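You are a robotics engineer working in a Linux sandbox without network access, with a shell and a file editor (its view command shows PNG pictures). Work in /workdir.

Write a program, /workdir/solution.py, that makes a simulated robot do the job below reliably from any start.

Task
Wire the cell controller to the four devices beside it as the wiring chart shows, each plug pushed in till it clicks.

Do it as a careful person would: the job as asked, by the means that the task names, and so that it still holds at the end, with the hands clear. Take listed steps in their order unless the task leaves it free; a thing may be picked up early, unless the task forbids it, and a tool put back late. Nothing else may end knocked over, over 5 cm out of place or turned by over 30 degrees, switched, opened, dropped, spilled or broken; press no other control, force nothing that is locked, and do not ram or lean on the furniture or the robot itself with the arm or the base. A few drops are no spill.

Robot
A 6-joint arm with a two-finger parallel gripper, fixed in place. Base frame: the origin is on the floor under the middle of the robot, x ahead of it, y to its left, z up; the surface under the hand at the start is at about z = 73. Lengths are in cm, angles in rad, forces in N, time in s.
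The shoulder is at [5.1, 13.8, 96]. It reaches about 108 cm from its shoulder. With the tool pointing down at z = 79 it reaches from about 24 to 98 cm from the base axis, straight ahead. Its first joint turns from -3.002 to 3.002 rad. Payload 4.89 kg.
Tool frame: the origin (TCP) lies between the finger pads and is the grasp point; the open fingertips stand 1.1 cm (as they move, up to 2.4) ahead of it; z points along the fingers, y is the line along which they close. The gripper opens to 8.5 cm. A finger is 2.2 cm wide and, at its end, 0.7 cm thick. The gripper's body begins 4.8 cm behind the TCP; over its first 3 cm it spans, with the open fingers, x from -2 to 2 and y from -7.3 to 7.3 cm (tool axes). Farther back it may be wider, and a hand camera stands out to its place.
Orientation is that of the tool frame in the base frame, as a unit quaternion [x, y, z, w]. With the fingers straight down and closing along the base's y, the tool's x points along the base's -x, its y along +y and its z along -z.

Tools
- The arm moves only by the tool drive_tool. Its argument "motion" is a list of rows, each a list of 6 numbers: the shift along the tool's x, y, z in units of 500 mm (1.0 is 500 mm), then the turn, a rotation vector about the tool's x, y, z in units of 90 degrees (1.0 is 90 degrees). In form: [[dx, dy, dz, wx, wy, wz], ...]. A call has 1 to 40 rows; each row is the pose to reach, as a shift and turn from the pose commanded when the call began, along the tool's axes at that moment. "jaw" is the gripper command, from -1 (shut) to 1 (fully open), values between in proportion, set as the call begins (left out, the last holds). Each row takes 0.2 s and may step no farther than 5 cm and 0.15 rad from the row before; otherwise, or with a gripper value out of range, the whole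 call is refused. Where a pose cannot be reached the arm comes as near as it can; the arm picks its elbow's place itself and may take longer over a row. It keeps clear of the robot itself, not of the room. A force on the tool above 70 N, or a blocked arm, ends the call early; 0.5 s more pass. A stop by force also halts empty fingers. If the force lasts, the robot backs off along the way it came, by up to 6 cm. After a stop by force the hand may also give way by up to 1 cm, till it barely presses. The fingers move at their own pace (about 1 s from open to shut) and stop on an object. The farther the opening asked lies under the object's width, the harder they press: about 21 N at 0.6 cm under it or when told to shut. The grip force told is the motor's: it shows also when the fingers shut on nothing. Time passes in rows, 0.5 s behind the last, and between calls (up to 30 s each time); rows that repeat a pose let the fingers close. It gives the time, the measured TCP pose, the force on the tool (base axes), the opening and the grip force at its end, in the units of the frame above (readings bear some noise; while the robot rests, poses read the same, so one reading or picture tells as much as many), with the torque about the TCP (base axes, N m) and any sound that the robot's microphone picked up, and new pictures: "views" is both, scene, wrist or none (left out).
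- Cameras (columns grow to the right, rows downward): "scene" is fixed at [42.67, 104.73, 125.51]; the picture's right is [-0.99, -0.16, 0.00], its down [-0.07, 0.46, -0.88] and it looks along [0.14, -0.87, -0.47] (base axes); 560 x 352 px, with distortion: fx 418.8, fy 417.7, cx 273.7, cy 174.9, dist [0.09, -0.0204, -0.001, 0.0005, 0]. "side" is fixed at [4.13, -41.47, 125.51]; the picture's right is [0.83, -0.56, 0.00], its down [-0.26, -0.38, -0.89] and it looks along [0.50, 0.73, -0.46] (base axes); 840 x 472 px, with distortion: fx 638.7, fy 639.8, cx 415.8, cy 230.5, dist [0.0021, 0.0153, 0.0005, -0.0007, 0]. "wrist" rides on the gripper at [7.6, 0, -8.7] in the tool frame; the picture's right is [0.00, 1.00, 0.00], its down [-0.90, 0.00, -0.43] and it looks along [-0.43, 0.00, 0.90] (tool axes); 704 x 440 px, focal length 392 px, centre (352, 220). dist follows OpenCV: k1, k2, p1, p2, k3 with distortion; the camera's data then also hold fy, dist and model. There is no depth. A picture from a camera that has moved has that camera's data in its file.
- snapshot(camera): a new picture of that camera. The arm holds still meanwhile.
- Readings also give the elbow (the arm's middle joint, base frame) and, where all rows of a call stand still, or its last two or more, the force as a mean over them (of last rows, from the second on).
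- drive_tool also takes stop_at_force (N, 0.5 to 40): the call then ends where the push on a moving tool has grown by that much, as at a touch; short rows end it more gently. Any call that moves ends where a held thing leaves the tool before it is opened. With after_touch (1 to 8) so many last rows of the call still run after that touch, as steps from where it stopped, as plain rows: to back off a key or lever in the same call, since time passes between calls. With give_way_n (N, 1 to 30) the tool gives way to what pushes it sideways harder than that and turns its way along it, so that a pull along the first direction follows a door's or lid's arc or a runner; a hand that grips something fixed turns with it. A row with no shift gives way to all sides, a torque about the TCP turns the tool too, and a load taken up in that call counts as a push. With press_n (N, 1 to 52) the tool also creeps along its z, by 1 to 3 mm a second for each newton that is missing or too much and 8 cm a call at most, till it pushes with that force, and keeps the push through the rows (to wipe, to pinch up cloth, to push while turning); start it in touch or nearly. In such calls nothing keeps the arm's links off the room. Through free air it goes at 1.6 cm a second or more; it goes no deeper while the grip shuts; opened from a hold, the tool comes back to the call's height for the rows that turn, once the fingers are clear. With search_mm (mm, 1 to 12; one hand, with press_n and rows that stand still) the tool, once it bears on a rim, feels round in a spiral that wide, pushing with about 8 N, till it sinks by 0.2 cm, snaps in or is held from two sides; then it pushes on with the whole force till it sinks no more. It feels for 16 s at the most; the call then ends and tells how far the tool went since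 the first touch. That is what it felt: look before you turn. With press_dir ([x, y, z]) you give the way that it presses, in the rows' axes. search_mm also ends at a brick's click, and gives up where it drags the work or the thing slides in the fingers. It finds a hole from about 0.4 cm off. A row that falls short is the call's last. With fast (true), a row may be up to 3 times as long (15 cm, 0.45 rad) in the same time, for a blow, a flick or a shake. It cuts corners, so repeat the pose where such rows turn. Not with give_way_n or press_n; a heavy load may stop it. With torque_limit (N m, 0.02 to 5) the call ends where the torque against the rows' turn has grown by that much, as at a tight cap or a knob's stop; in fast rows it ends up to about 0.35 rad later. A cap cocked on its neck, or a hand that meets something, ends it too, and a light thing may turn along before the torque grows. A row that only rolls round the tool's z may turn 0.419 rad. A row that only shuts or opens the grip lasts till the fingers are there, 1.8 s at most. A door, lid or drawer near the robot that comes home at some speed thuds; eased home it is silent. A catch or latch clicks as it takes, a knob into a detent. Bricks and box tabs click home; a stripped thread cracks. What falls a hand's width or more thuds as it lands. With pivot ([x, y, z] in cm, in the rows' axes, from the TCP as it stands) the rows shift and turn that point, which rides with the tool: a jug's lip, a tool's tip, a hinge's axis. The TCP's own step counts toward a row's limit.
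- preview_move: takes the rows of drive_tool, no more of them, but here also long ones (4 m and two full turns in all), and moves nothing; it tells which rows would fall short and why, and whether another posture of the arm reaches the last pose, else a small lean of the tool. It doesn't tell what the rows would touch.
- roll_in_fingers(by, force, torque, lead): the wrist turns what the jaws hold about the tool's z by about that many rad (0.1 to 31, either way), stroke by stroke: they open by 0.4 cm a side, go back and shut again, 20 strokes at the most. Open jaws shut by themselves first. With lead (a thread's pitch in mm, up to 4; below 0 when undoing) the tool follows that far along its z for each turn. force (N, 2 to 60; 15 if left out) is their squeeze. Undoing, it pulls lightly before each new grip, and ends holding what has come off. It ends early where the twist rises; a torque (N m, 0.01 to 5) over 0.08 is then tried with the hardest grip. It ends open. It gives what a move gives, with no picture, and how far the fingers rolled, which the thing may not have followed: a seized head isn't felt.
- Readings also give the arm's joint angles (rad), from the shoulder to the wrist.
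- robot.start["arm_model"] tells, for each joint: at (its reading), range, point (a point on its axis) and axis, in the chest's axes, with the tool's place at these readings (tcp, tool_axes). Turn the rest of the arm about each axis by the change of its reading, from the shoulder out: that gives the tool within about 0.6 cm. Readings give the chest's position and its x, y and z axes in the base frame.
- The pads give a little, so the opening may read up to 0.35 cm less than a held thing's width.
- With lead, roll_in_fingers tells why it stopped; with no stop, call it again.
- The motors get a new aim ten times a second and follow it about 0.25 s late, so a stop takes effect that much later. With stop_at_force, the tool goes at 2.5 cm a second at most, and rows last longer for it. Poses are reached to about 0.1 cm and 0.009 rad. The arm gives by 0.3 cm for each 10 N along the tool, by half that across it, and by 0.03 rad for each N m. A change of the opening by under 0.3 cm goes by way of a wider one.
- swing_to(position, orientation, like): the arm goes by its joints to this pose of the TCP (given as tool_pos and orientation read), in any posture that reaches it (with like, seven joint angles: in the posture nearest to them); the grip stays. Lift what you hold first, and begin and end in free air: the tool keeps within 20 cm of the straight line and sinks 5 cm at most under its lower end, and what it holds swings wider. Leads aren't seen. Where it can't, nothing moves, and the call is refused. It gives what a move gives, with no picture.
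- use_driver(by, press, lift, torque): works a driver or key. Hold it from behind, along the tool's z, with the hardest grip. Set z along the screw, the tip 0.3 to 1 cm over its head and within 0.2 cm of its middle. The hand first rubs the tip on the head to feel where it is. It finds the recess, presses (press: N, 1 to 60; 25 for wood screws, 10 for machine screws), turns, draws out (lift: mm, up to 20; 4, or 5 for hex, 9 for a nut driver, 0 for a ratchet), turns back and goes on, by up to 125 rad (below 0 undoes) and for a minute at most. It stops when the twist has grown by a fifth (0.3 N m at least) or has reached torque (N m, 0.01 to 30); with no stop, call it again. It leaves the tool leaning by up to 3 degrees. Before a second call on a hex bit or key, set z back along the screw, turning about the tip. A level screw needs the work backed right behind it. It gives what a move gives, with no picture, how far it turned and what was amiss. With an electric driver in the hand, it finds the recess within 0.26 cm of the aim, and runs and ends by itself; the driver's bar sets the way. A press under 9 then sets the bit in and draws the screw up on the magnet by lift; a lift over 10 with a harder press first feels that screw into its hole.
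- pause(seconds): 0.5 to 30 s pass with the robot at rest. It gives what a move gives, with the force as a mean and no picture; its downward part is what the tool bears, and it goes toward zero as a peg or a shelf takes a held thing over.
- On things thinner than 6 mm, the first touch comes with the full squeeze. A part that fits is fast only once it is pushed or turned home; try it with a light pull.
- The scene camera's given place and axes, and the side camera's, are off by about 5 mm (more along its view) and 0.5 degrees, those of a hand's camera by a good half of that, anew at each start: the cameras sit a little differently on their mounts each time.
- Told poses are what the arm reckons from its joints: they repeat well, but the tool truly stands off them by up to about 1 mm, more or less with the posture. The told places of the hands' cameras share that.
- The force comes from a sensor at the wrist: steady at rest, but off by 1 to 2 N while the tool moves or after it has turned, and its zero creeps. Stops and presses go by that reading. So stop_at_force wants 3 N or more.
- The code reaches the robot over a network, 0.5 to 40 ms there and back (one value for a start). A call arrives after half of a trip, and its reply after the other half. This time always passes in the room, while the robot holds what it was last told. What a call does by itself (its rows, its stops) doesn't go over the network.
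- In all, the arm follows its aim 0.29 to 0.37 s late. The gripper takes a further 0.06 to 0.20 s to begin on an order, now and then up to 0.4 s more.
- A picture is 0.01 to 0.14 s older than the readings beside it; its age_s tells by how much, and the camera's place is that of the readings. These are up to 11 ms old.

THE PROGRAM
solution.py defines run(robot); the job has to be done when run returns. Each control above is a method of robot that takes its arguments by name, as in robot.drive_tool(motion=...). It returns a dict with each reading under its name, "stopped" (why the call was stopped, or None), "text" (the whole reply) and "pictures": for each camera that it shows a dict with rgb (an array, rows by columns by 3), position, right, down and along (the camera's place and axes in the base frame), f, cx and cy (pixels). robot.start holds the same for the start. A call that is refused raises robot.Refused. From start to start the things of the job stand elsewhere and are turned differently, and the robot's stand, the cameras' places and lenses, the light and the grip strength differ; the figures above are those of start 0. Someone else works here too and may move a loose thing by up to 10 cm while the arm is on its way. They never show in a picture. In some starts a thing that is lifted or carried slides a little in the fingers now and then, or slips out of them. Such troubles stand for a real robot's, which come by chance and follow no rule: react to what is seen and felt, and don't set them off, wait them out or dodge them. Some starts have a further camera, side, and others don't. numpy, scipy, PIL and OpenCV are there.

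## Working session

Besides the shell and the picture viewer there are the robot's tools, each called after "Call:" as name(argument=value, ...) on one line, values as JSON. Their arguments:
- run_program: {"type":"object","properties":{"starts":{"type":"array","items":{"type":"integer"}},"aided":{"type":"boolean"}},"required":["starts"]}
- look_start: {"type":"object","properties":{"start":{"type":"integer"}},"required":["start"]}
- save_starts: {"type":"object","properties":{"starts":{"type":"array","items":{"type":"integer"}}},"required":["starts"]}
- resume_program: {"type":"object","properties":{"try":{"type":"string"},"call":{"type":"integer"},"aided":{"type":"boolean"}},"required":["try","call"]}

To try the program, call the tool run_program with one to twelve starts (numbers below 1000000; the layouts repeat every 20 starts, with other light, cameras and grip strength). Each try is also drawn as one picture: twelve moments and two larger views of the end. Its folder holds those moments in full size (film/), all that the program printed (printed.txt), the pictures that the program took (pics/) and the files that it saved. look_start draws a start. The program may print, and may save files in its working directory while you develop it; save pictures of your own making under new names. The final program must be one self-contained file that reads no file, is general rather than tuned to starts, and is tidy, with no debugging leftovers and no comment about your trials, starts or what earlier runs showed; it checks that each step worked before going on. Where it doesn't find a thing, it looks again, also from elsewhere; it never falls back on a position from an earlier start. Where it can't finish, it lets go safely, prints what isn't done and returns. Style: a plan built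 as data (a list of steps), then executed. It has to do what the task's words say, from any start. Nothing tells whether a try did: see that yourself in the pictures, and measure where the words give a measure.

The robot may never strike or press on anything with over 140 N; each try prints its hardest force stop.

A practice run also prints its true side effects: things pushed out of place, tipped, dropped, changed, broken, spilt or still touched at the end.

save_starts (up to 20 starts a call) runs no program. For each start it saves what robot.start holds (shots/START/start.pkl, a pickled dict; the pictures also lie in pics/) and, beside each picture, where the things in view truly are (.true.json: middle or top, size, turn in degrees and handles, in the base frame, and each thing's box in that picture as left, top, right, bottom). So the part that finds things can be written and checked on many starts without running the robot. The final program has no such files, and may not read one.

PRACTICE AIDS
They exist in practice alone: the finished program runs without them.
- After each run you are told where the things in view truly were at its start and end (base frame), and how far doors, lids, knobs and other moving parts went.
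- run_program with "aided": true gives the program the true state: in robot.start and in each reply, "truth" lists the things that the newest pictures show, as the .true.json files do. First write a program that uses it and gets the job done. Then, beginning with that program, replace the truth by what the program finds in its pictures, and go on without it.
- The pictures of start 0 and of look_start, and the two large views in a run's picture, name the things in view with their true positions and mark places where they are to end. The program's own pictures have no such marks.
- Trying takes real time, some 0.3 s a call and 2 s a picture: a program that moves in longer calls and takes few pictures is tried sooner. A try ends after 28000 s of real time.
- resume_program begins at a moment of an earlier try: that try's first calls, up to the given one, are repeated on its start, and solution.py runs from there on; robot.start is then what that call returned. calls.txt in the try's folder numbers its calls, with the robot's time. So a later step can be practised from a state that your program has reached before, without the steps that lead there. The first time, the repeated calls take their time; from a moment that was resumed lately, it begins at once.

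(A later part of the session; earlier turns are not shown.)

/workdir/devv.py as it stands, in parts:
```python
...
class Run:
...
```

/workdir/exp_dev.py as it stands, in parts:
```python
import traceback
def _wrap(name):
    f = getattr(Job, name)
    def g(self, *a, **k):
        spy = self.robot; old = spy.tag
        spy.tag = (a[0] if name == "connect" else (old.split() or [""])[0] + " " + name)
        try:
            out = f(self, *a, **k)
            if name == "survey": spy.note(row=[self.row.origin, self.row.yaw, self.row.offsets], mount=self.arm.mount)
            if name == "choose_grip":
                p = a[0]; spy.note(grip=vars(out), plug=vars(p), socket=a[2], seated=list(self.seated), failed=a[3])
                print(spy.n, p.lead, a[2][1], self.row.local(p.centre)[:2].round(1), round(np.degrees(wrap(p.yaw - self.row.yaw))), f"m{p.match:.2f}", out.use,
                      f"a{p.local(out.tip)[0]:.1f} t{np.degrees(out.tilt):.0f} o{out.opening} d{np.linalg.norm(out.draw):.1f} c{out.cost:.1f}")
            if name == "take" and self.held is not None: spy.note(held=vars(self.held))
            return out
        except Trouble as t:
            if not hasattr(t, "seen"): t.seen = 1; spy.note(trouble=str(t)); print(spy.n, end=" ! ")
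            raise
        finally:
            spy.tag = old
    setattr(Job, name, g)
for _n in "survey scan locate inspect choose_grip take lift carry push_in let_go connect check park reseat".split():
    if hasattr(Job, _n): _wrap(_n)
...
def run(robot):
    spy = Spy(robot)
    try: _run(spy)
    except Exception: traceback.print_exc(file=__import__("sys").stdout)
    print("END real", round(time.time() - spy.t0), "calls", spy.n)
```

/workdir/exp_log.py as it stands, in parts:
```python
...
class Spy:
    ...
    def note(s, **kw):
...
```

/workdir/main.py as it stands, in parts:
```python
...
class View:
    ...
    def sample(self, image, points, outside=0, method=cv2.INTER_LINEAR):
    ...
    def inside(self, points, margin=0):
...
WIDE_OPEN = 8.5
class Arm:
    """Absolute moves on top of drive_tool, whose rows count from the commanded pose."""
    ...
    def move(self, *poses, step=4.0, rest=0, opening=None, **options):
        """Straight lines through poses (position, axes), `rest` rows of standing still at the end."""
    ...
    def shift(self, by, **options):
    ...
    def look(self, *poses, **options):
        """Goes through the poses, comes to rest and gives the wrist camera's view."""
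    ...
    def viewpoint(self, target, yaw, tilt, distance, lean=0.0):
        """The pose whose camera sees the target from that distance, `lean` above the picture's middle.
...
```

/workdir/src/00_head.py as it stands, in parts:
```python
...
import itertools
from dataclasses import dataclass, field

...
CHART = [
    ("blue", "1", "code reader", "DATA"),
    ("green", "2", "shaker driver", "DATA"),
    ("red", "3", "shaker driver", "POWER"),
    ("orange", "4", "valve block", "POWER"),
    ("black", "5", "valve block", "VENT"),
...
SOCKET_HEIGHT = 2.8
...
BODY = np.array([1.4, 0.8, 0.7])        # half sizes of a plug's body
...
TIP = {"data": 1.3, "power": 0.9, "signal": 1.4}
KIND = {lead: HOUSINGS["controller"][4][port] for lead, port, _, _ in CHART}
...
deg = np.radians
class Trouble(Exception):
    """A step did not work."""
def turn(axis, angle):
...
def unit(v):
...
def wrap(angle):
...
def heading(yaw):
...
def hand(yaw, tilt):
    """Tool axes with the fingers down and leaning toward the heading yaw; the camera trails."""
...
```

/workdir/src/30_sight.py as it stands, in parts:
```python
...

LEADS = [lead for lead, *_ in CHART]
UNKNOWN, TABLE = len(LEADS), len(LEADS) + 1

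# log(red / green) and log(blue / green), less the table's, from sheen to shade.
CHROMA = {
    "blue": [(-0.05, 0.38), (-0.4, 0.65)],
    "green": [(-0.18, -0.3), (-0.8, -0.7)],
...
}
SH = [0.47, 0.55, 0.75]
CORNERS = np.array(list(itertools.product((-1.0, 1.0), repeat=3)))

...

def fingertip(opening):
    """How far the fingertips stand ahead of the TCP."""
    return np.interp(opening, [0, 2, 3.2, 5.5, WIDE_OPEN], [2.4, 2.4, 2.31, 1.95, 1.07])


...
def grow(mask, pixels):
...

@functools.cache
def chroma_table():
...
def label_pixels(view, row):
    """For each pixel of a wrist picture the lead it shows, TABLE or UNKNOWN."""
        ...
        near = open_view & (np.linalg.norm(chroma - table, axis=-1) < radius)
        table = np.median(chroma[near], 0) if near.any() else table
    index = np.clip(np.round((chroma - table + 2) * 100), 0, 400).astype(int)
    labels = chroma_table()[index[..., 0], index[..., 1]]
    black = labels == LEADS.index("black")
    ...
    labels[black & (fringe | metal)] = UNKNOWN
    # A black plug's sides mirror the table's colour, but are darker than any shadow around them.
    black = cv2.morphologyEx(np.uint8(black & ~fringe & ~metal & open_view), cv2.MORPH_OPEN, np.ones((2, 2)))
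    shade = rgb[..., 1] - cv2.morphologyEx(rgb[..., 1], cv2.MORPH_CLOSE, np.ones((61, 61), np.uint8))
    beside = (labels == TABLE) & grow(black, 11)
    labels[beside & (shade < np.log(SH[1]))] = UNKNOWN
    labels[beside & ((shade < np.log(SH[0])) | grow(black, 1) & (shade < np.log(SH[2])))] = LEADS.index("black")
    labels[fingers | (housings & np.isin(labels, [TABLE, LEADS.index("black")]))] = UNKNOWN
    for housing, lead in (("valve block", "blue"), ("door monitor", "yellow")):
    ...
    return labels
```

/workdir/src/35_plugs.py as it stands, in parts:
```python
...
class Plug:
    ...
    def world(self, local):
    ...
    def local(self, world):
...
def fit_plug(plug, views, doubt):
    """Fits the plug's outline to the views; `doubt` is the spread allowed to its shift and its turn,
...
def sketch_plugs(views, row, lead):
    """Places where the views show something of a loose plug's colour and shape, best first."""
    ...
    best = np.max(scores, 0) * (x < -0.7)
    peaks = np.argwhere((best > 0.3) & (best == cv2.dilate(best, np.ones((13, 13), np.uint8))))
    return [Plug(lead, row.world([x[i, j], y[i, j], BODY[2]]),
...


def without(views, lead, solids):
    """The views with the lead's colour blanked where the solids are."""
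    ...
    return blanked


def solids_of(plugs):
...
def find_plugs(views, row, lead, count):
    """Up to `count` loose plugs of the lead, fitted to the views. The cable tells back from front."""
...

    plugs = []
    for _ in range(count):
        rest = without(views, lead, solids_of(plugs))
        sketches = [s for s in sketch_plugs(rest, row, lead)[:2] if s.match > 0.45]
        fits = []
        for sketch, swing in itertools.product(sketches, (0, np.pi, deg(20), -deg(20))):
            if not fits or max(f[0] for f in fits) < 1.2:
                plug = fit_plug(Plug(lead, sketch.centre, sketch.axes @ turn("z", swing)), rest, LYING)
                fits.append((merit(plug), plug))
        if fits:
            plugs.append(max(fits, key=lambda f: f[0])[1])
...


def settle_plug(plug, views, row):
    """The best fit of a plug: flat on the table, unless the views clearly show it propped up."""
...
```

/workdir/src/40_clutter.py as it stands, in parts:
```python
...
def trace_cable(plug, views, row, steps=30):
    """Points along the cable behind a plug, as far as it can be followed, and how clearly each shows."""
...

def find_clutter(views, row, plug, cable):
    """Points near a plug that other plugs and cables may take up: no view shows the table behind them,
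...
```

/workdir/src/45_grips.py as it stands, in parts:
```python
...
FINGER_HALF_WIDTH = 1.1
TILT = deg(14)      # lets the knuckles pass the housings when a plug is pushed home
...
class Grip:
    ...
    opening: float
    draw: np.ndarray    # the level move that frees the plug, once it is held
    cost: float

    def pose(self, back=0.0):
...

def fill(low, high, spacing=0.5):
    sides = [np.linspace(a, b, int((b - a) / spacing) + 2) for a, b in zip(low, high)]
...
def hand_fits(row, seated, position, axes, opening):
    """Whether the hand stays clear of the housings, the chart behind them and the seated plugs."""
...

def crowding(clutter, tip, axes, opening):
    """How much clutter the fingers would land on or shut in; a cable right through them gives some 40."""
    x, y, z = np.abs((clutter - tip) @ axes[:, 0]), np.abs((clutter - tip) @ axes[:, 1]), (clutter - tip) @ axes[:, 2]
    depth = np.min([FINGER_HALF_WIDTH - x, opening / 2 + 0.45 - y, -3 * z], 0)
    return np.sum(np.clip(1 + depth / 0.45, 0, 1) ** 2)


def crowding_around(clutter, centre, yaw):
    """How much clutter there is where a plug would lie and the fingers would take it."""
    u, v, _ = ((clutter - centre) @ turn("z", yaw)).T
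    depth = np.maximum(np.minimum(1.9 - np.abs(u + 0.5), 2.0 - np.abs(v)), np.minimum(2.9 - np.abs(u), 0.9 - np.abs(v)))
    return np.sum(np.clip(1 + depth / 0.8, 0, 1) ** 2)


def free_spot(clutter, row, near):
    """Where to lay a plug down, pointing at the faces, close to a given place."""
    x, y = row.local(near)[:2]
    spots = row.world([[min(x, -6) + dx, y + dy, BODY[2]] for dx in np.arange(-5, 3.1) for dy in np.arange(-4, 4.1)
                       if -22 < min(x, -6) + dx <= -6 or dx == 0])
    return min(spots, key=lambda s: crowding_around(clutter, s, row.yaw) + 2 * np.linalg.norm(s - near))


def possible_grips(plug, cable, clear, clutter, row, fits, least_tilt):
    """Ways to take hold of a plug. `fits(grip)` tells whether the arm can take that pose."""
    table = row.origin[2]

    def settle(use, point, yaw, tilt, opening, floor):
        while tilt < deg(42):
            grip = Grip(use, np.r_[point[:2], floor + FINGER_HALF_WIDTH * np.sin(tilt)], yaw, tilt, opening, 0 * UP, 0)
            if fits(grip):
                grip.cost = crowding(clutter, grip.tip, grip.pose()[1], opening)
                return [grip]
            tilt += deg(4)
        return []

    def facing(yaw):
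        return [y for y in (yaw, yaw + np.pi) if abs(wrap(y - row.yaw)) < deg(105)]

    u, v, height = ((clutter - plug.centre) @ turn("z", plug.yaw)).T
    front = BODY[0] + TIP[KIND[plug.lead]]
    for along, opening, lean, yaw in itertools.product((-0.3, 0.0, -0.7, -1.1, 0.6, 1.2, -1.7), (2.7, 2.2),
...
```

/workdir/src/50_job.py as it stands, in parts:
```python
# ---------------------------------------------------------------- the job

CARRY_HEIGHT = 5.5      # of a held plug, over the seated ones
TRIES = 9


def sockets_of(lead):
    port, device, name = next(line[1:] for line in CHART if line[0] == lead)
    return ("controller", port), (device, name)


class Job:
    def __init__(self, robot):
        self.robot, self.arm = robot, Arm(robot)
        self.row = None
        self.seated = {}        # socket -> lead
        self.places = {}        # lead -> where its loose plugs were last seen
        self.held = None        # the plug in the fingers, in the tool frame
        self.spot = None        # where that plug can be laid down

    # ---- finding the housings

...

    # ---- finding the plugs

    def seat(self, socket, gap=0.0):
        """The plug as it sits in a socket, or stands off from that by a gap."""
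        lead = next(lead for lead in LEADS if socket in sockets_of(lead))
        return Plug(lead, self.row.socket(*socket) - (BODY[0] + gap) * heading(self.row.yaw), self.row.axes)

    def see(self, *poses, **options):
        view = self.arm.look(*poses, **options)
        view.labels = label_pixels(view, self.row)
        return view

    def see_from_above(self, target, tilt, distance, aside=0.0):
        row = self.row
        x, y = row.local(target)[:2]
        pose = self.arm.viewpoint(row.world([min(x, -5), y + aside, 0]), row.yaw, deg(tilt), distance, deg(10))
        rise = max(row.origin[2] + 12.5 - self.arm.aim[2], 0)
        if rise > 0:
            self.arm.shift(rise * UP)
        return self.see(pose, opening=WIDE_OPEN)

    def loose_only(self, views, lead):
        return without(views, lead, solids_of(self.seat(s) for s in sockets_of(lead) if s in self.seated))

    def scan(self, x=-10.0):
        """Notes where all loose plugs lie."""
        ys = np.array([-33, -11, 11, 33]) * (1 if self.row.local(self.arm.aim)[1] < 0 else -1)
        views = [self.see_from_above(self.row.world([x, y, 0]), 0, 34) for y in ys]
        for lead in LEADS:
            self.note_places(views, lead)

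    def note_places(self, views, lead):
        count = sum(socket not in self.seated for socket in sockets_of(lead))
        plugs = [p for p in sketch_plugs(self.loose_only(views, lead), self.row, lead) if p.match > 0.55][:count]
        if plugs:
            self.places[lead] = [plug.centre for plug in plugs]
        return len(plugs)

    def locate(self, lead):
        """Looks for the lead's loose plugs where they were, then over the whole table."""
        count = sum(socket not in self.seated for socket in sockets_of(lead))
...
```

```bash
cd /workdir && python - <<'E'
s=open('/workdir/src/30_sight.py').read()
s=s.replace("SH = [0.47, 0.55, 0.75]\n","")
a=s.index("    # A black plug's sides"); b=s.index("    labels[fingers |")
s=s[:a]+'''    black = cv2.morphologyEx(np.uint8(black & ~fringe & ~metal & open_view), cv2.MORPH_OPEN, np.ones((2, 2)))
    shade = rgb[..., 1] - cv2.morphologyEx(rgb[..., 1], cv2.MORPH_CLOSE, np.ones((61, 61), np.uint8))
    labels[(labels == TABLE) & grow(black, 11) & (shade < np.log(0.6))] = UNKNOWN   # black sides mirror the table
'''+s[b:]
open('/workdir/src/30_sight.py','w').write(s)

s=open('/workdir/src/35_plugs.py').read()
a=s.index("    peaks = np.argwhere"); b=s.index("def without")
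s=s[:a]+'''    plugs = []
    while len(plugs) < 3 and best.max() > 0.45:
        peak = np.unravel_index(np.argmax(best), best.shape)
        yaw = row.yaw + yaws[np.argmax([s[peak] for s in scores])]
        plugs.append(Plug(lead, row.world([x[peak], y[peak], BODY[2]]), turn("z", yaw), best[peak]))
        best[np.hypot(x - x[peak], y - y[peak]) < 1.5] = 0
    return plugs


'''+s[b:]
s=s.replace("sketches = [s for s in sketch_plugs(rest, row, lead)[:2] if s.match > 0.45]","sketches = sketch_plugs(rest, row, lead)[:2]")
open('/workdir/src/35_plugs.py','w').write(s)

s=open('/workdir/src/40_clutter.py').read()
s=s[:s.index("def find_clutter")]+'''def find_clutter(views, row, plug, cable, neighbours):
    """Points near a plug that are taken up: by the neighbouring plugs, and by cables, where no view
    shows the table and two views show the same lead."""
    tube = [np.concatenate([a + 0.22 * CORNERS, b + 0.22 * CORNERS]) for a, b in itertools.pairwise(cable)]
    views = without(views, plug.lead, tube)
    for known in [plug, *neighbours]:
        views = without(without(views, known.lead, solids_of([known])), "black", solids_of([known])[2:])
    tables = [np.uint8(~grow(view.labels != TABLE, 1)) for view in views]
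    near = row.local(np.r_[[plug.centre], cable])
    low, high = near.min(0) - 11, near.max(0) + 11
    x, y = np.meshgrid(np.arange(low[0], min(high[0], 0), 0.15), np.arange(low[1], high[1], 0.15))
    found = [other.world(fill(-half, half, 0.3) + [along, 0, 0]) for other in neighbours
             for along, half in ((0, BODY + 0.1), (0.2, np.array([2.5, 0.45, 0.35])))]
    for z in np.arange(0.2, 5.2, 0.4):
        points = row.world(np.stack([x, y, np.full_like(x, z)], -1))
        labels = np.array([view.sample(view.labels, points, UNKNOWN, cv2.INTER_NEAREST) for view in views])
        empty = np.any([view.sample(t, points, 0, cv2.INTER_NEAREST) for view, t in zip(views, tables)], 0)
        agree = np.max([np.sum(labels == k, 0) for k in range(UNKNOWN)], 0)
        found.append(points[(agree >= 2) & ~empty])
    return np.concatenate(found)


def hindrances(views, plug):
    """For each other lead, how much it is in the way of taking this plug or lies on its lead."""
    own = LEADS.index(plug.lead)
    beside = plug.world(fill((-1.5, -1.8, 0.3), (0.9, 1.8, 0.3), 0.15))[None]
    covered, crossed = [], []
    for view in views:
        if view.inside(beside).all():
            covered.append(np.bincount(view.sample(view.labels, beside, UNKNOWN, cv2.INTER_NEAREST).ravel(),
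                                       minlength=TABLE + 1))
        mask, between = np.uint8(view.labels == own), False
        for angle in np.arange(6) * np.pi / 6:
            ray = np.zeros((21, 21), np.uint8)
            cv2.line(ray, (10, 10), (round(10 + 10 * np.cos(angle)), round(10 + 10 * np.sin(angle))), 1)
            between = between | (cv2.dilate(mask, ray) & cv2.dilate(mask, ray[::-1, ::-1].copy()) > 0)
        crossed.append(np.bincount(view.labels[between], minlength=TABLE + 1))
    covered = np.min(covered, 0) if covered else np.zeros(TABLE + 1)
    cost = 3 * np.clip(covered / 20 - 0.2, 0, 1) + 1.2 * np.clip(np.max(crossed, 0) / 12 - 0.3, 0, 1)
    return {lead: cost[k] for k, lead in enumerate(LEADS) if k != own}


'''
open('/workdir/src/40_clutter.py','w').write(s)

s=open('/workdir/src/45_grips.py').read()
a=s.index("def fill"); b=s.index("@functools.cache")
fill=s[a:b]; s=s[:a]+s[b:]
t=open('/workdir/src/30_sight.py').read(); t=t.replace("def fingertip(",fill+"def fingertip("); open('/workdir/src/30_sight.py','w').write(t)
s=s[:s.index("def crowding(")]+'''def crowding(clutter, tip, axes, opening):
    """The cost of how deep the clutter reaches into the fingers' way: 3 for a graze, 40 for a pinch."""
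    x, y, z = ((clutter - tip) @ axes).T
    depth = np.minimum(np.minimum(FINGER_HALF_WIDTH - np.abs(x), opening / 2 + 0.75 - np.abs(y)), -3 * z)
    deepest = np.partition(np.r_[depth, [-9] * 4], -4)[-4]
    return np.interp(deepest, [-0.4, 0.05, 0.3, 0.55, 1.0], [0, 0.6, 3, 14, 40])


def crowding_around(clutter, centre, yaw):
    """The crowding that a plug laid there would have, around its body and its tip."""
    axes, tip = hand(yaw, TILT), centre - 0.5 * UP
    return crowding(clutter, tip - 0.3 * heading(yaw), axes, 3.0) + 0.2 * crowding(clutter, tip + 1.8 * heading(yaw), axes, 0)


@dataclass
class GripFinder:
    plug: Plug
    clutter: np.ndarray
    row: Row
    fits: callable      # whether the arm and the hand can take a grip's pose

    def headings(self, yaw):
        return [y for y in (yaw, yaw + np.pi) if abs(wrap(y - self.row.yaw)) < deg(105)]

    def at(self, use, point, yaw, tilt, opening, floor):
        """The grip with the least tilt that fits, as a list of one or none."""
        for tilt in np.arange(tilt, deg(43), deg(4)):
            grip = Grip(use, np.r_[point[:2], floor + FINGER_HALF_WIDTH * np.sin(tilt)], yaw, tilt, opening)
            if self.fits(grip):
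                grip.cost = crowding(self.clutter, grip.tip, grip.pose()[1], opening)
                return [grip]
        return []

    def on_body(self, least_tilt):
        plug = self.plug
        u, v, height = ((self.clutter - plug.centre) @ turn("z", plug.yaw)).T
        front = BODY[0] + TIP[KIND[plug.lead]]
        for along, opening, lean, yaw in itertools.product((-0.3, 0.0, -0.7, -1.1, 0.6, 1.2, -1.7), (2.7, 2.2),
                                                           (0, deg(12)), self.headings(plug.yaw)):
            use = "wire" if -1.2 < along <= 0 and yaw == plug.yaw else "shift"
            point = plug.world([along, 0, 0])
            tilt = lean + (least_tilt if use == "wire" else deg(6))
            for grip in self.at(use, point, yaw, tilt, opening, max(point[2] - 0.5, self.row.origin[2] + 0.2)):
                above = u[(u > along) & (u < front + 0.1) & (np.abs(v) < 0.8) & (height > 0.4)]
                if len(above) > 6:
                    grip.draw = -(front + 0.4 - np.percentile(above, 5)) * heading(plug.yaw)
                grip.cost += (abs(along + 0.3) + (2.7 - opening) + 2 * lean + 0.3 * np.linalg.norm(grip.draw)
                              + (3 if use == "shift" else 0))
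                yield grip

    def on_cable(self, cable, clear):
        grips = []
        for k in range(2, len(cable) - 2):
            if clear[k - 1:k + 2].min() > 0.6:
                toward = cable[k - 2] - cable[k + 2]
                floor = max(cable[k, 2] - 1.2, self.row.origin[2] + 0.05)
                grips += [(grip, k) for yaw in self.headings(np.arctan2(toward[1], toward[0]))
                          for grip in self.at("pull", cable[k], yaw, deg(4), 1.4, floor)]
        for grip, k in sorted(grips, key=lambda pair: pair[0].cost + 0.05 * pair[1])[:12]:
            extra, grip.draw = min(self.draws(grip, cable, k), key=lambda pair: pair[0])
            grip.cost += 4.5 + extra
            yield grip

    def draws(self, grip, cable, k):
        """Level moves of a cable held at its point k, with their costs. The plug trails along the cable,
        and it follows sideways the better the closer it is held."""
        away = unit((cable[k + 2] - cable[k - 2]) * [1, 1, 0])
        side = np.cross(UP, away)
        track = np.array([self.plug.world([3, 0, 0]), self.plug.centre, *cable[:k + 1], cable[k] + 20 * away])
        arc = np.r_[0, np.cumsum(np.linalg.norm(np.diff(track, axis=0), axis=1))] - 3
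        reach, axes = arc[-2], grip.pose()[1]

        def along(length):
            return np.array([np.interp(length, arc, c) for c in track.T])

        for back, aside in itertools.product((-2, 0, 2.5, 4, 6, 8, 11, 14), (0, -2.5, 2.5, -4.5, 4.5)):
            if reach > 5 and back < 2 or back == aside == 0:
                continue
            draw = back * away + aside * side
            lands = along(back) + np.clip(1.3 - reach / 8, 0.15, 0.9) * aside * side
            ahead = along(back - 1) - along(back + 1)
            x, y = self.row.local(lands)[:2]
            cost = 0.15 * np.linalg.norm(draw) + 0.1 * abs(aside) + max(x + 4, 0, -21 - x, y - 38)
            cost += 0.25 * crowding_around(self.clutter, np.r_[lands[:2], self.plug.centre[2]], np.arctan2(*ahead[1::-1]))
            steps = np.linspace(0, 1, int(np.linalg.norm(draw) / 1.5) + 2)[1:]
            cost += 0.4 * max(crowding(self.clutter, grip.tip + s * draw, axes, 0.5) for s in steps)
            yield cost + (0 if self.fits(replace(grip, tip=grip.tip + draw)) else 99), draw


'''
s=s.replace('''    draw: np.ndarray    # the level move that frees the plug, once it is held
    cost: float
''','''    draw: np.ndarray = field(default_factory=lambda: np.zeros(3))   # the level move that frees the held plug
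    cost: float = 0.0
''')
open('/workdir/src/45_grips.py','w').write(s)
s=open('/workdir/src/00_head.py').read()
s=s.replace("import dataclass, field","import dataclass, field, replace")
s=s.replace('''
UP = np''','''LEADS = [lead for lead, *_ in CHART]
ENDS = {lead: (("controller", port), (device, name)) for lead, port, device, name in CHART}
LEAD_OF = {socket: lead for lead in LEADS for socket in ENDS[lead]}
OTHER_END = {a: b for pair in ENDS.values() for a, b in (pair, pair[::-1])}

UP = np''')
open('/workdir/src/00_head.py','w').write(s)
s=open('/workdir/src/30_sight.py').read().replace("LEADS = [lead for lead, *_ in CHART]\n","")
open('/workdir/src/30_sight.py','w').write(s)
E
cat > src/48_plan.py <<'E'
# ---------------------------------------------------------------- the order of work

@dataclass
class Step:
    action: str             # a method of Job
    socket: tuple = None    # the socket whose plug it is about


def cable_path(row, socket, second):
    """Where a cable will run once it is in this socket, in the row frame: straight out of it, and, if this
    is the lead's second end, in an arch to the other socket."""
    a, b = (row.local(row.socket(*s))[1] for s in (socket, OTHER_END[socket]))
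    depth = np.sqrt(15.2 ** 2 - ((b - a) / 2) ** 2)
    half = [(0, 0), (-6, 0), (-6 - 0.55 * depth, 0.2), (-6 - depth, 0.42)]
    corners = half + [(x, 1 - s) for x, s in half[::-1]] if second else [(0, 0), (-9.5, 0)]
    return np.concatenate([np.linspace(p, q, 16) for p, q in itertools.pairwise(corners)]) * [1, b - a] + [0, a]


def harm(row, path, place):
    """The cost of a cable on that path to a loose plug there; close to the sockets it is hard to free."""
    x, y = row.local(place)[:2]
    distance = np.hypot(*(path - [x, y]).T).min()
    spread = np.interp(-x, [4, 8, 15], [0.3, 0.5, 0.9])
    return np.interp(-x, [8, 12], [2.5, 1.0]) * (0.5 - 0.5 * np.tanh((distance - 2.3) / (2 * spread)))


def order_ends(row, loose, seated, hindrance, setbacks):
    """The order of the sockets that lays the fewest cables over plugs that are still loose, and moves
    leads that lie on others first."""
    ends = list(loose)
    harms = {(end, second): np.array([0 if other == end else harm(row, cable_path(row, end, second), loose[other].centre)
                                      + hindrance[end].get(LEAD_OF[other], 0) / (1 + (OTHER_END[other] in loose))
                                      for other in ends]) for end in ends for second in (False, True)}
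    drag = {end: 0.008 * abs(row.local(row.socket(*end))[1] - row.local(loose[end].centre)[1]) for end in ends}

    @functools.cache
    def best(left):
        if not left:
            return 0.0, ()
        waiting = np.array([end in left for end in ends])
        second = {end: OTHER_END[end] in seated or OTHER_END[end] in loose and OTHER_END[end] not in left for end in left}
        options = []
        for end in left:
            cost, order = best(left - {end})
            cost += harms[end, second[end]] @ waiting + 0.12 * sum(second.values()) + (0 if second[end] else drag[end])
            options.append((cost + (0.3 * setbacks[end] if waiting.all() else 0), (end, *order)))
        return min(options)

    return best(frozenset(ends))[1]


def free_spot(clutter, row, near, paths):
    """Where to lay a plug down, pointing at the faces: near a place, clear now and of the cables to come."""
    x, y = row.local(near)[:2]
    x = np.clip(x, -18, -5)
    spots = row.world([[x + dx, min(y + dy, 38), BODY[2]] for dx in np.arange(-4, 8.1) if x + dx <= -5
                       for dy in np.arange(-8, 8.1, 0.5)])
    return min(spots, key=lambda s: 0.5 * crowding_around(clutter, s, row.yaw) + 0.1 * np.linalg.norm(s - near)
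               + sum(weight * harm(row, path, s) for path, weight in paths))


E
python - <<'E'
s=open('/workdir/src/50_job.py').read()
survey=s[s.index("    # ---- finding the housings"):s.index("    # ---- finding the plugs")]
new='''# ---------------------------------------------------------------- the job

CARRY_HEIGHT = 5.5      # of a held plug, over the seated ones
MOST_TRIES = 10         # for one plug


class Job:
    def __init__(self, robot):
        self.robot, self.arm = robot, Arm(robot)
        self.row = None
        self.seated = set()         # sockets with their plug in
        self.loose = {}             # socket -> the loose plug that is to go there
        self.overview = []          # the views that those plugs were found in
        self.held = None            # the plug in the fingers, in the tool frame
        self.spot = None            # where that plug can be laid down
        self.checked = False        # whether the seated plugs were seen since the last move
        self.searches = 0
        self.tries, self.parkings = Counter(), Counter()
        self.bad_grips = []

'''+survey+'''    # ---- finding the plugs

    def seat(self, socket, gap=0.0):
        """The plug as it sits in a socket, or stands off from that by a gap."""
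        return Plug(LEAD_OF[socket], self.row.socket(*socket) - (BODY[0] + gap) * heading(self.row.yaw), self.row.axes)

    def open_ends(self, lead):
        """The lead's empty sockets, from right to left."""
        return sorted(set(ENDS[lead]) - self.seated, key=lambda s: self.row.local(self.row.socket(*s))[1])

    def see(self, *poses, **options):
        view = self.arm.look(*poses, **options)
        view.labels = label_pixels(view, self.row)
        return view

    def see_from_above(self, x, y, tilt, distance):
        """A view of a place in the row frame, taken from over the table in front of the housings."""
        arm, row = self.arm, self.row
        target = row.world([np.clip(x, -27, -5), np.clip(y, -50, 42), 0])
        rise = row.origin[2] + 12.5 - arm.aim[2]
        first = [(arm.aim + rise * UP, arm.aim_axes)] if rise > 0 else []
        return self.see(*first, arm.viewpoint(target, row.yaw, deg(tilt), distance, deg(10)), opening=WIDE_OPEN)

    def sweep(self, x, ys, tilt, distance):
        ys = sorted(ys, reverse=bool(self.row.local(self.arm.aim)[1] > np.mean(ys)))
        return [self.see_from_above(x, y, tilt, distance) for y in ys]

    def loose_only(self, views, lead):
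        return without(views, lead, solids_of(self.seat(s) for s in ENDS[lead] if s in self.seated))

    def scan(self):
        """Finds the loose plugs: around their last places, and over the whole table if one is missing."""
        places = np.array([self.row.local(plug.centre) for socket, plug in self.loose.items() if socket not in self.seated])
        stations = (-33, -11, 11, 33)
        near = [y for y in stations if len(places) and np.abs(places[:, 1] - y).min() < 21]
        self.overview = []
        for x, ys in ((-10, near), (-10, set(stations) - set(near)), (-23, stations)):
            if ys:
                self.overview += self.sweep(x, list(ys), 0, 34)
                if self.map_plugs():
                    return

    def search(self):
        """Looks for missing plugs from other places."""
        self.searches += 1
        self.overview = [view for x in (-8, -22) for view in self.sweep(x, (-48, -32, -16, 0, 16, 32, 42), 12 * self.searches - 18, 28)]
        self.map_plugs()

    def map_plugs(self):
        """Gives each lead's left plug its left socket, so that the cable doesn't cross itself.
        Tells whether all were found."""
        self.loose = {}
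        for lead in LEADS:
            ends = self.open_ends(lead)
            plugs = sketch_plugs(self.loose_only(self.overview, lead), self.row, lead)[:len(ends)] if ends else []
            left = np.cross(UP, sum(plug.axes[:, 0] for plug in plugs) + heading(self.row.yaw))
            self.loose.update(zip(ends, sorted(plugs, key=lambda plug: plug.centre @ left)))
        return len(self.loose) + len(self.seated) == len(LEAD_OF)

    def inspect(self, socket):
        """The socket's loose plug and the plugs around it, measured in three close views."""
        rough, row = self.loose[socket], self.row
        x, y, _ = row.local(rough.world([-3.5, 0, 0]))
        views = [self.see_from_above(x, y + aside, tilt, distance)
                 for aside, tilt, distance in ((8, -8, 25), (0, 14, 27), (-8, -8, 25))]

        def distance(plug):
            return np.linalg.norm(plug.centre - rough.centre)

        leads = {plug.lead for plug in self.loose.values() if distance(plug) < 7}
        plugs = [plug for lead in leads
                 for plug in find_plugs(self.loose_only(views, lead), row, lead, len(self.open_ends(lead)))]
        own = min((plug for plug in plugs if plug.lead == rough.lead), key=distance, default=None)
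        if own is None or distance(own) > 3:
            raise Trouble(f"the {rough.lead} plug is not where it was")
        return own, [plug for plug in plugs if plug is not own], views

    # ---- planning

    def make_plan(self):
        """The steps that are left, going by the last look."""
        row = self.row
        loose = {socket: plug for socket, plug in self.loose.items()
                 if socket not in self.seated and self.tries[socket] < MOST_TRIES}
        hindrance = {socket: hindrances(self.overview, plug) for socket, plug in loose.items()}
        plan, done = [], set(self.seated)
        for socket in order_ends(row, loose, self.seated, hindrance, self.tries):
            done.add(socket)
            path = cable_path(row, socket, OTHER_END[socket] in done)
            plan += [Step("park", other) for other, plug in loose.items()
                     if other not in done and self.parkings[other] < 2 and harm(row, path, plug.centre) > 1.1]
            plan.append(Step("connect", socket))
        if not self.checked:
            plan.insert(0 if "pop" in self.arm.heard else len(plan), Step("check"))
        if set(LEAD_OF) - self.seated - set(self.loose) and self.searches < 3:
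            plan.append(Step("search"))
        return plan

    # ---- taking hold

    def least_tilt(self, socket):
        """The tilt with which the arm reaches the socket."""
        for tilt in np.arange(TILT, deg(39), deg(2)):
            axes = hand(self.row.yaw, tilt)
            if all(self.arm.reaches(self.seat(socket).centre + rise * UP - fingertip(0) * axes[:, 2], axes) for rise in (0, 4)):
                break
        return tilt

    def choose_grip(self, socket, plug, neighbours, views):
        row, seated = self.row, [self.seat(s) for s in self.seated]
        cable, clear = trace_cable(plug, views, row)
        clutter = find_clutter(views + self.overview, row, plug, cable, neighbours + seated)

        def fits(grip):
            return (all(self.arm.reaches(*grip.pose(back)) for back in (0, 5, 10))
                    and hand_fits(row, seated, *grip.pose(), grip.opening))

        def cost(grip):
            return grip.cost + 8 * sum(np.linalg.norm(grip.tip - tip) < 0.9 for tip in self.bad_grips)

        finder = GripFinder(plug, clutter, row, fits)
        grips = list(finder.on_body(self.least_tilt(socket)))
        if min(map(cost, grips), default=99) > 4.5:
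            grips += finder.on_cable(cable, clear)
        if not grips:
            raise Trouble(f"the {plug.lead} plug lies where the fingers can't get at it")
        grip = min(grips, key=cost)
        paths = [(cable_path(row, end, second), 0.5) for end in set(LEAD_OF) - self.seated - {socket}
                 for second in (False, LEAD_OF[end] != plug.lead)]
        self.spot = free_spot(clutter, row, plug.centre + grip.draw, paths)
        return grip

    def take(self, socket):
        """Shuts the fingers on the socket's loose plug, or on its cable if the plug is covered, and draws
        it free. Gives the grip."""
        self.checked = False
        plug, neighbours, views = self.inspect(socket)
        grip = self.choose_grip(socket, plug, neighbours, views)
        lead = plug.lead
        view = self.see(grip.pose(10), grip.pose(5), opening=grip.opening)
        if grip.use == "pull":
            across = grip.tip + np.linspace(-0.6, 0.6, 13)[:, None] * grip.pose()[1][:, 1]
            there = np.any(view.sample(view.labels, across[None], UNKNOWN, cv2.INTER_NEAREST) == LEADS.index(lead))
        else:
            views = without(self.loose_only(views + [view], lead), lead, solids_of(n for n in neighbours if n.lead == lead))
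            there = fit_plug(plug, views[-1:], (0.1, 0.1, 0, 0, 0, 0.03)).match > 0.5
            closer = settle_plug(plug, views, self.row)
            grip.tip = grip.tip + (closer.centre - plug.centre) * [1, 1, 0.7]
            grip.yaw += wrap(closer.yaw - plug.yaw)
            plug = closer
        self.bad_grips.append(grip.tip)
        if not there:
            raise Trouble(f"the {lead} plug has moved")
        self.shut_on(plug, grip)
        if grip.draw.any():
            self.arm.shift(grip.draw + 0.15 * UP, step=0.7, stop_at_force=4)
        return grip

    def shut_on(self, plug, grip):
        arm = self.arm
        arm.move(grip.pose(3), step=2)
        arm.move(grip.pose(), step=1, stop_at_force=6, rest=1)
        if np.linalg.norm(arm.position - grip.pose()[0]) > 0.45:
            raise Trouble(f"the fingers met something at the {plug.lead} plug")
        arm.move(opening=0, rest=2)
        low, high = {"wire": (1.3, 1.72), "shift": (0.45, 1.72), "pull": (0.08, 0.7)}[grip.use]
        if not low < arm.opening < high:
            raise Trouble(f"the fingers shut to {arm.opening:.2f} cm at the {plug.lead} plug")
        if grip.use != "pull":
            forward = unit(arm.axes.T @ plug.axes[:, 0] * [1, 0, 1])
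            across = np.array([0, np.sign(np.cos(plug.yaw - grip.yaw)), 0])
            self.held = Plug(plug.lead, arm.axes.T @ (plug.centre - arm.position) * [1, 0, 1],
                             np.stack([forward, across, np.cross(forward, across)], 1))

    def in_hand(self):
        """The held plug in the base frame."""
        return Plug(self.held.lead, self.arm.position + self.arm.axes @ self.held.centre, self.arm.axes @ self.held.axes)

    def holding(self, centre, axes):
        """The tool's pose that puts the held plug there."""
        tool = axes @ self.held.axes.T
        return centre - tool @ self.held.centre, tool

    def carry(self, x, y, axes):
        """Lifts the held plug and brings it over a place in the row frame, feeling for a caught cable."""
        arm, row = self.arm, self.row
        width, plug = arm.opening, self.in_hand()
        here = row.local(plug.centre)
        way = [([here[0], here[1], CARRY_HEIGHT], plug.axes), ([min(here[0], -6), here[1], CARRY_HEIGHT], plug.axes),
               ([x, y, CARRY_HEIGHT], axes)]
        arrived = arm.move(*[self.holding(row.world(p), a) for p, a in way], step=2, stop_at_force=6)
        if arm.opening < min(width - 0.25, 1.2):
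            self.held = None
            raise Trouble(f"the {plug.lead} plug slipped out")
        if not arrived:
            raise Trouble(f"the {plug.lead} lead is caught")

    def lay_down(self):
        """Lays the held plug on its spot, pointing at the faces as far as the wrist allows; if it is
        caught on the way, then where it is."""
        arm, row, plug = self.arm, self.row, self.in_hand()
        hand_yaw = wrap(np.arctan2(-arm.axes[0, 1], arm.axes[1, 1]) - row.yaw)
        swing = np.clip(wrap(row.yaw - plug.yaw), -deg(80) - hand_yaw, deg(80) - hand_yaw)
        try:
            self.carry(*row.local(self.spot)[:2], turn("z", swing) @ plug.axes)
        except Trouble as trouble:
            print(trouble)
        if self.held is not None:
            arm.shift((self.spot[2] + 0.05 - self.in_hand().centre[2]) * UP, step=1, stop_at_force=4)

    def let_go(self):
        """Lays down what is held, opens the fingers and lifts them clear, giving way to a cable that clings."""
        arm = self.arm
        if self.held is not None and arm.opening > 0.4:
            self.lay_down()
        self.held = None
        for extra in (0.9, 1.5, 2.0, 3.0):
            rise = self.row.origin[2] + 9 - arm.aim[2]
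            if rise < 0.5:
                return
            if arm.opening < 2.1 or extra > 1:
                arm.move(opening=arm.opening + extra, rest=2)
            start = arm.aim
            if arm.shift(rise / arm.aim_axes[2, 2] * arm.aim_axes[:, 2], step=1.5, stop_at_force=4):
                return
            arm.move(((start + arm.aim) / 2, arm.aim_axes), step=1, stop_at_force=6)

    # ---- plugging in

    def gap(self):
        """How far the held plug's body stands off the faces."""
        return -self.row.local(self.in_hand().centre)[0] - BODY[0]

    def enter(self, socket):
        """Sets the held plug's tip into the socket, feeling for the hole if it meets the rim."""
        arm, row = self.arm, self.row
        tip = TIP[KIND[self.held.lead]]

        def pose(gap, rise=0.0):
            return self.holding(self.seat(socket, gap).centre + rise * UP, row.axes)

        arm.move(pose(tip + 1.3, CARRY_HEIGHT - SOCKET_HEIGHT), pose(tip + 1.3), step=2)
        arm.move(pose(tip + 0.5), step=0.5, rest=2)
        arm.move(pose(tip - 0.55), step=0.3, rest=2)
        if self.gap() > tip - 0.22:
            arm.move(pose(tip + 0.15), step=0.4, rest=1)
            arm.move(rest=3, press_n=13, press_dir=[float(v) for v in arm.aim_axes.T @ heading(row.yaw)], search_mm=5)
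            arm.aim, arm.aim_axes = arm.position, arm.axes
        return self.gap() < tip - 0.22 or "snap" in arm.heard

    def push_home(self):
        """Pushes the held plug on till it clicks, then takes the load off. Tells whether it clicked."""
        arm, forward = self.arm, heading(self.row.yaw)
        for _ in range(7):
            if "snap" in arm.heard or -arm.force @ forward > 26:
                break
            arm.shift(max(0.25, (arm.position - arm.aim) @ forward + self.gap() + 0.35) * forward, step=0.3, rest=1)
        if "snap" in arm.heard:
            arm.shift(0.15 * forward, rest=1)
        arm.move((arm.position, arm.axes), step=0.4)
        return "snap" in arm.heard

    def back_out(self):
        self.arm.shift(-max(4 - self.gap(), 0) * heading(self.row.yaw), step=0.7)

    # ---- the steps

    def park(self, socket):
        """Moves a loose plug out of the way of cables that go in before it."""
        self.parkings[socket] += 1
        self.take(socket)

    def connect(self, socket):
        self.tries[socket] += 1
        if self.take(socket).use != "wire":
            return
        lead, row = self.held.lead, self.row
        self.carry(-9.5, row.local(row.socket(*socket))[1], row.axes)
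        self.see()
        self.arm.heard = self.arm.heard.replace("snap", "")
        if not (self.enter(socket) and self.push_home()):
            self.back_out()
            raise Trouble(f"the {lead} plug did not click into {' '.join(socket)}")
        self.seated.add(socket)
        self.held = None

    def check(self):
        """Looks at every seated plug, and pushes home one that stands off."""
        self.checked, self.arm.heard = True, ""
        views = self.sweep(-5, (-28, -9, 9, 28), -8, 26)
        for socket in sorted(self.seated):
            plug = max((fit_plug(self.seat(socket, gap), views, (0.3, 0, 0, 0, 0.02, 0.03)) for gap in (0, 0.7)),
                       key=lambda p: p.match)
            gap = -self.row.local(plug.centre)[0] - BODY[0]
            if plug.match < 0.6:
                print(f"the {plug.lead} plug has come out of {' '.join(socket)}")
                self.seated.remove(socket)
            elif gap > 0.25 and self.tries[socket] < MOST_TRIES:
                self.reseat(socket, plug)

    def reseat(self, socket, plug):
        self.tries[socket] += 2
        self.checked = False
        tilt = self.least_tilt(socket)
        grip = Grip("wire", plug.world([-0.3, 0, FINGER_HALF_WIDTH * np.sin(tilt) - 0.5]), self.row.yaw, tilt, 2.5)
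        self.arm.move(grip.pose(10), opening=grip.opening)
        self.shut_on(plug, grip)
        self.arm.heard = ""
        self.push_home()
        self.held = None
        self.let_go()

    def execute(self, step):
        """Does a step, frees the hand whatever came of it, and looks at what is left."""
        try:
            getattr(self, step.action)(*([step.socket] if step.socket else []))
        except Trouble as trouble:
            print(trouble)
        self.let_go()
        if step.action != "search" and len(self.seated) < len(LEAD_OF):
            self.scan()


'''
open('/workdir/src/50_job.py','w').write(new)
s=open('/workdir/src/00_head.py').read().replace("from dataclasses","from collections import Counter\nfrom dataclasses")
open('/workdir/src/00_head.py','w').write(s)
E
cat > src/90_run.py <<'E'
def run(robot):
    job = Job(robot)
    try:
        job.survey()
        job.scan()
        while plan := job.make_plan():
            job.execute(plan[0])
    except Trouble as trouble:
        print(trouble)
    for socket in sorted(set(LEAD_OF) - job.seated):
        print(f"not done: the {LEAD_OF[socket]} lead in {' '.join(socket)}")
E
python - <<'E'
s=open('/workdir/exp_dev.py').read()
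a=s.index("        spy.tag = (a[0]"); b=s.index("        try:")
s=s[:a]+'''        spy.tag = (LEAD_OF[a[0]] + " " + name if name in ("connect", "park", "reseat") else name if name in ("scan", "check", "search", "survey") else (old.split() or [""])[0] + " " + name)
        if name in ("connect", "park"): spy.act = name
'''+s[b:]
s=s.replace('''p = a[0]; spy.note(grip=vars(out), plug=vars(p), socket=a[2], seated=list(self.seated), failed=a[3])''','''p = a[1]; spy.note(grip=vars(out), plug=vars(p), socket=a[0], seated=list(self.seated), neighbours=[vars(q) for q in a[2]], spot=self.spot, act=spy.act)''')
s=s.replace('''print(spy.n, p.lead, a[2][1], self.row.local(p.centre)[:2].round(1), round(np.degrees(wrap(p.yaw - self.row.yaw))), f"m{p.match:.2f}", out.use,
                      f"a{p.local(out.tip)[0]:.1f} t{np.degrees(out.tilt):.0f} o{out.opening} d{np.linalg.norm(out.draw):.1f} c{out.cost:.1f}")''','''q = self.row.local(p.centre)
                OUT.append(f"{spy.n} {spy.act} {p.lead} {a[0][1]} {q[0]:.1f},{q[1]:.1f} {np.degrees(wrap(p.yaw - self.row.yaw)):.0f} m{p.match:.2f} {out.use} a{p.local(out.tip)[0]:.1f} t{np.degrees(out.tilt):.0f} o{out.opening} d{np.linalg.norm(out.draw):.1f} c{out.cost:.1f}")
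                CNT[out.use if spy.act == "connect" else "park"] += 1''')
s=s.replace('''print(spy.n, end=" ! ")''','''OUT.append(f"{spy.n} ! {t}"); print(spy.n, end=" ! ")''')
s=s.replace("import traceback","import traceback\nOUT = []; CNT = Counter()")
s=s.replace('"survey scan locate inspect choose_grip take lift carry push_in let_go connect check park reseat"','"survey scan search inspect choose_grip take carry enter push_home let_go connect check park reseat"')
s=s.replace('''"calls", spy.n)''','''"calls", spy.n, dict(CNT))
    open("steps.txt", "w").write("\\n".join(OUT) + "\\n")''')
open('/workdir/exp_dev.py','w').write(s)
E
./build.sh exp_log.py exp_dev.py
cat > t_plan.py <<'E'
from devv import *
import time,sys
class FakeArm:
    heard=''
    def reaches(s,*a): return True
def job(R):
    J=M.Job.__new__(M.Job); J.arm=FakeArm(); J.row=R.row; J.seated=set(); J.loose={}; J.checked=False; J.searches=0; J.tries=M.Counter(); J.parkings=M.Counter(); J.bad_grips=[]; return J
if __name__=='__main__':
  for run in sys.argv[1:]:
    R=Run(run); J=job(R); J.overview=[R.view(r) for r in R.pics if r['tag'].endswith('scan')][:4]; t0=time.time()
    ok=J.map_plugs(); t1=time.time(); P=J.make_plan(); t2=time.time()
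    print(run,ok,round(t1-t0,1),round(t2-t1,1),' '.join(('P:' if s.action=='park' else '')+(M.LEAD_OF[s.socket][:3]+'-'+s.socket[1][:4] if s.socket else s.action) for s in P))
    print('   ',{M.LEAD_OF[s][:3]+s[1][:2]:{k[:3]:round(float(v),1) for k,v in M.hindrances(J.overview,p).items() if v>.1} for s,p in J.loose.items() if max(M.hindrances(J.overview,p).values())>.1})
    R=Run(run); vs=[R.view(r) for r in R.pics[-4:]]
    print('    gaps',' '.join(f"{-R.row.local(p.centre)[0]-1.4:.2f}/{p.match:.2f}" for s in M.LEAD_OF for p in [max((M.fit_plug(J.seat(s,g),vs,(0.3,0,0,0,.02,.03)) for g in (0,.7)),key=lambda p:p.match)]))
E
python t_plan.py 008_start{0,1,4,9,15,19}
```

```text
008_start0 True 1.5 0.6 blu-DATA blu-1 P:yel-SIGN pur-CLAM yel-SIGN P:ora-POWE yel-7 bla-VENT bla-5 ora-4 ora-POWE pur-6 red-3 gre-2 gre-DATA red-POWE check
    {'blu1': {'pur': 1.2}, 'bluDA': {'pur': 1.2}, 'red3': {'ora': 1.2}, 'redPO': {'ora': 1.2}, 'oraPO': {'red': 1.2, 'bla': 1.2, 'yel': 1.2}, 'ora4': {'red': 1.2, 'bla': 1.2, 'yel': 1.2}, 'blaVE': {'red': 0.3, 'ora': 1.2, 'yel': 1.2}, 'bla5': {'red': 0.3, 'ora': 1.2, 'yel': 1.2}, 'purCL': {'blu': 1.5}, 'pur6': {'blu': 2.1}, 'yelSI': {'bla': 0.6}, 'yel7': {'bla': 0.6}}
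    gaps -0.15/0.98 -0.24/0.93 -0.12/0.98 -0.10/0.98 -0.11/0.95 -0.05/0.98 -0.01/0.98 -0.10/0.98 -0.10/0.96 -0.08/0.94 -0.11/0.99 -0.06/0.98 -0.08/0.96 -0.04/0.96
008_start1 True 1.5 0.7 yel-SIGN bla-VENT bla-5 ora-4 ora-POWE pur-6 yel-7 pur-CLAM red-3 gre-2 blu-DATA red-POWE blu-1 gre-DATA check
    {'blu1': {'red': 1.2, 'pur': 1.2}, 'bluDA': {'red': 1.2, 'pur': 1.2}, 'red3': {'blu': 1.2, 'ora': 1.2, 'pur': 1.2}, 'redPO': {'blu': 1.2, 'ora': 1.2, 'pur': 1.2}, 'oraPO': {'red': 1.1, 'bla': 1.2, 'yel': 1.2}, 'ora4': {'red': 1.1, 'bla': 1.2, 'yel': 1.2}, 'blaVE': {'gre': 0.2, 'red': 0.5, 'ora': 1.2, 'yel': 1.2}, 'bla5': {'gre': 0.2, 'red': 0.5, 'ora': 1.2, 'yel': 1.2}, 'purCL': {'blu': 1.2, 'red': 1.2}, 'pur6': {'blu': 1.2, 'red': 1.2}, 'yelSI': {'ora': 1.2, 'bla': 1.2}, 'yel7': {'ora': 1.5, 'bla': 1.2}}
    gaps -0.10/0.99 -0.15/0.93 -0.08/0.86 0.03/0.94 -0.09/0.98 -0.06/0.98 -0.07/0.98 -0.05/0.99 -0.10/0.96 -0.19/0.94 -0.07/0.99 -0.08/0.98 -0.08/0.98 -0.05/0.96
008_start4 True 1.6 0.7 P:yel-7 ora-POWE yel-7 P:pur-6 yel-SIGN bla-VENT ora-4 bla-5 blu-DATA red-3 red-POWE blu-1 gre-DATA gre-2 pur-CLAM pur-6 check
    {'blu1': {'pur': 1.2}, 'bluDA': {'pur': 1.2}, 'gre2': {'blu': 0.5, 'red': 1.0, 'ora': 0.6, 'yel': 0.7}, 'greDA': {'blu': 1.1, 'red': 1.0, 'ora': 0.6, 'yel': 0.7}, 'red3': {'ora': 1.2, 'bla': 1.2, 'yel': 1.2}, 'redPO': {'ora': 1.2, 'bla': 1.2, 'yel': 1.2}, 'oraPO': {'red': 1.2, 'bla': 1.2, 'yel': 1.2}, 'ora4': {'red': 1.2, 'bla': 1.2, 'yel': 1.2}, 'blaVE': {'red': 0.4, 'ora': 1.2, 'yel': 1.2}, 'bla5': {'red': 0.4, 'ora': 1.2, 'yel': 1.2}, 'purCL': {'blu': 1.2}, 'pur6': {'blu': 1.2}, 'yelSI': {'gre': 1.1, 'ora': 0.5}, 'yel7': {'gre': 1.1, 'ora': 0.5}}
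    gaps -0.14/0.98 -0.25/0.93 -1.36/0.00 -0.02/0.98 -0.13/0.99 -0.09/0.98 -0.06/0.98 -0.06/0.99 -0.96/0.00 -1.12/0.00 0.06/0.99 0.01/0.98 -0.10/0.99 -0.04/0.96
008_start9 True 1.3 0.6 yel-SIGN pur-CLAM yel-7 ora-POWE pur-6 bla-VENT bla-5 ora-4 red-3 red-POWE blu-1 gre-DATA gre-2 blu-DATA check
    {'blu1': {'pur': 1.2}, 'bluDA': {'pur': 1.2}, 'red3': {'ora': 0.6}, 'redPO': {'ora': 0.6}, 'oraPO': {'red': 0.4, 'bla': 1.2, 'yel': 1.2}, 'ora4': {'red': 0.4, 'bla': 1.2, 'yel': 1.2}, 'blaVE': {'ora': 1.2, 'yel': 0.4}, 'bla5': {'ora': 1.2, 'yel': 0.4}, 'purCL': {'blu': 1.2}, 'pur6': {'blu': 1.2}, 'yelSI': {'ora': 0.2}, 'yel7': {'ora': 0.2}}
    gaps -0.16/0.98 -0.27/0.95 -0.12/0.97 -0.08/0.98 -0.16/0.90 -0.07/0.98 -0.07/0.98 -0.08/0.99 -0.69/-0.05 -1.24/0.00 -0.14/0.99 -0.14/0.98 -1.36/0.00 -1.03/0.00
008_start15 True 1.7 0.6 yel-SIGN ora-POWE bla-VENT P:ora-4 bla-5 ora-4 pur-CLAM pur-6 yel-7 red-3 gre-2 blu-DATA red-POWE blu-1 gre-DATA check
    {'blu1': {'gre': 1.2, 'pur': 1.2}, 'bluDA': {'gre': 1.2, 'pur': 1.2}, 'gre2': {'blu': 0.8}, 'greDA': {'blu': 0.8}, 'red3': {'ora': 1.2}, 'redPO': {'ora': 1.2}, 'oraPO': {'red': 0.6, 'bla': 1.2, 'yel': 1.2}, 'ora4': {'red': 0.6, 'bla': 4.2, 'yel': 1.2}, 'blaVE': {'red': 0.2, 'ora': 1.2, 'yel': 1.2}, 'bla5': {'red': 0.2, 'ora': 1.2, 'yel': 1.2}, 'purCL': {'blu': 1.2}, 'pur6': {'blu': 1.2}, 'yelSI': {'gre': 0.2, 'ora': 1.2, 'bla': 1.0}, 'yel7': {'gre': 0.2, 'ora': 1.2, 'bla': 1.0}}
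    gaps -0.03/0.97 -0.24/0.90 -0.10/0.98 -0.06/0.97 -0.14/0.90 0.01/0.95 -0.13/0.96 -1.31/0.00 -1.30/0.00 -1.13/0.00 -0.11/0.98 -0.03/0.98 -1.32/0.00 -1.30/0.00
008_start19 True 1.5 0.6 P:blu-1 gre-DATA blu-DATA red-POWE blu-1 gre-2 pur-6 yel-SIGN bla-VENT ora-4 ora-POWE yel-7 bla-5 red-3 pur-CLAM check
    {'blu1': {'pur': 1.2}, 'bluDA': {'pur': 1.2}, 'gre2': {'bla': 0.2}, 'greDA': {'bla': 0.2}, 'red3': {'ora': 1.2}, 'redPO': {'ora': 1.2}, 'oraPO': {'red': 1.2, 'bla': 1.2, 'yel': 1.2}, 'ora4': {'red': 1.2, 'bla': 1.2, 'yel': 1.2}, 'blaVE': {'gre': 0.7, 'red': 0.2, 'ora': 1.2, 'yel': 1.2}, 'bla5': {'gre': 0.7, 'red': 0.2, 'ora': 1.2, 'yel': 1.2}, 'purCL': {'blu': 1.2, 'red': 0.3}, 'pur6': {'blu': 2.1, 'red': 0.3}, 'yelSI': {'ora': 1.2, 'bla': 1.2}, 'yel7': {'ora': 1.2, 'bla': 1.2}}
    gaps -0.14/0.95 -0.23/0.91 -0.09/0.93 -0.05/0.98 -0.06/0.77 -0.08/0.98 -0.03/0.97 -0.02/0.99 -0.85/0.16 -1.10/0.00 -0.11/0.99 -0.10/0.98 -0.09/0.96 -0.04/0.96
```

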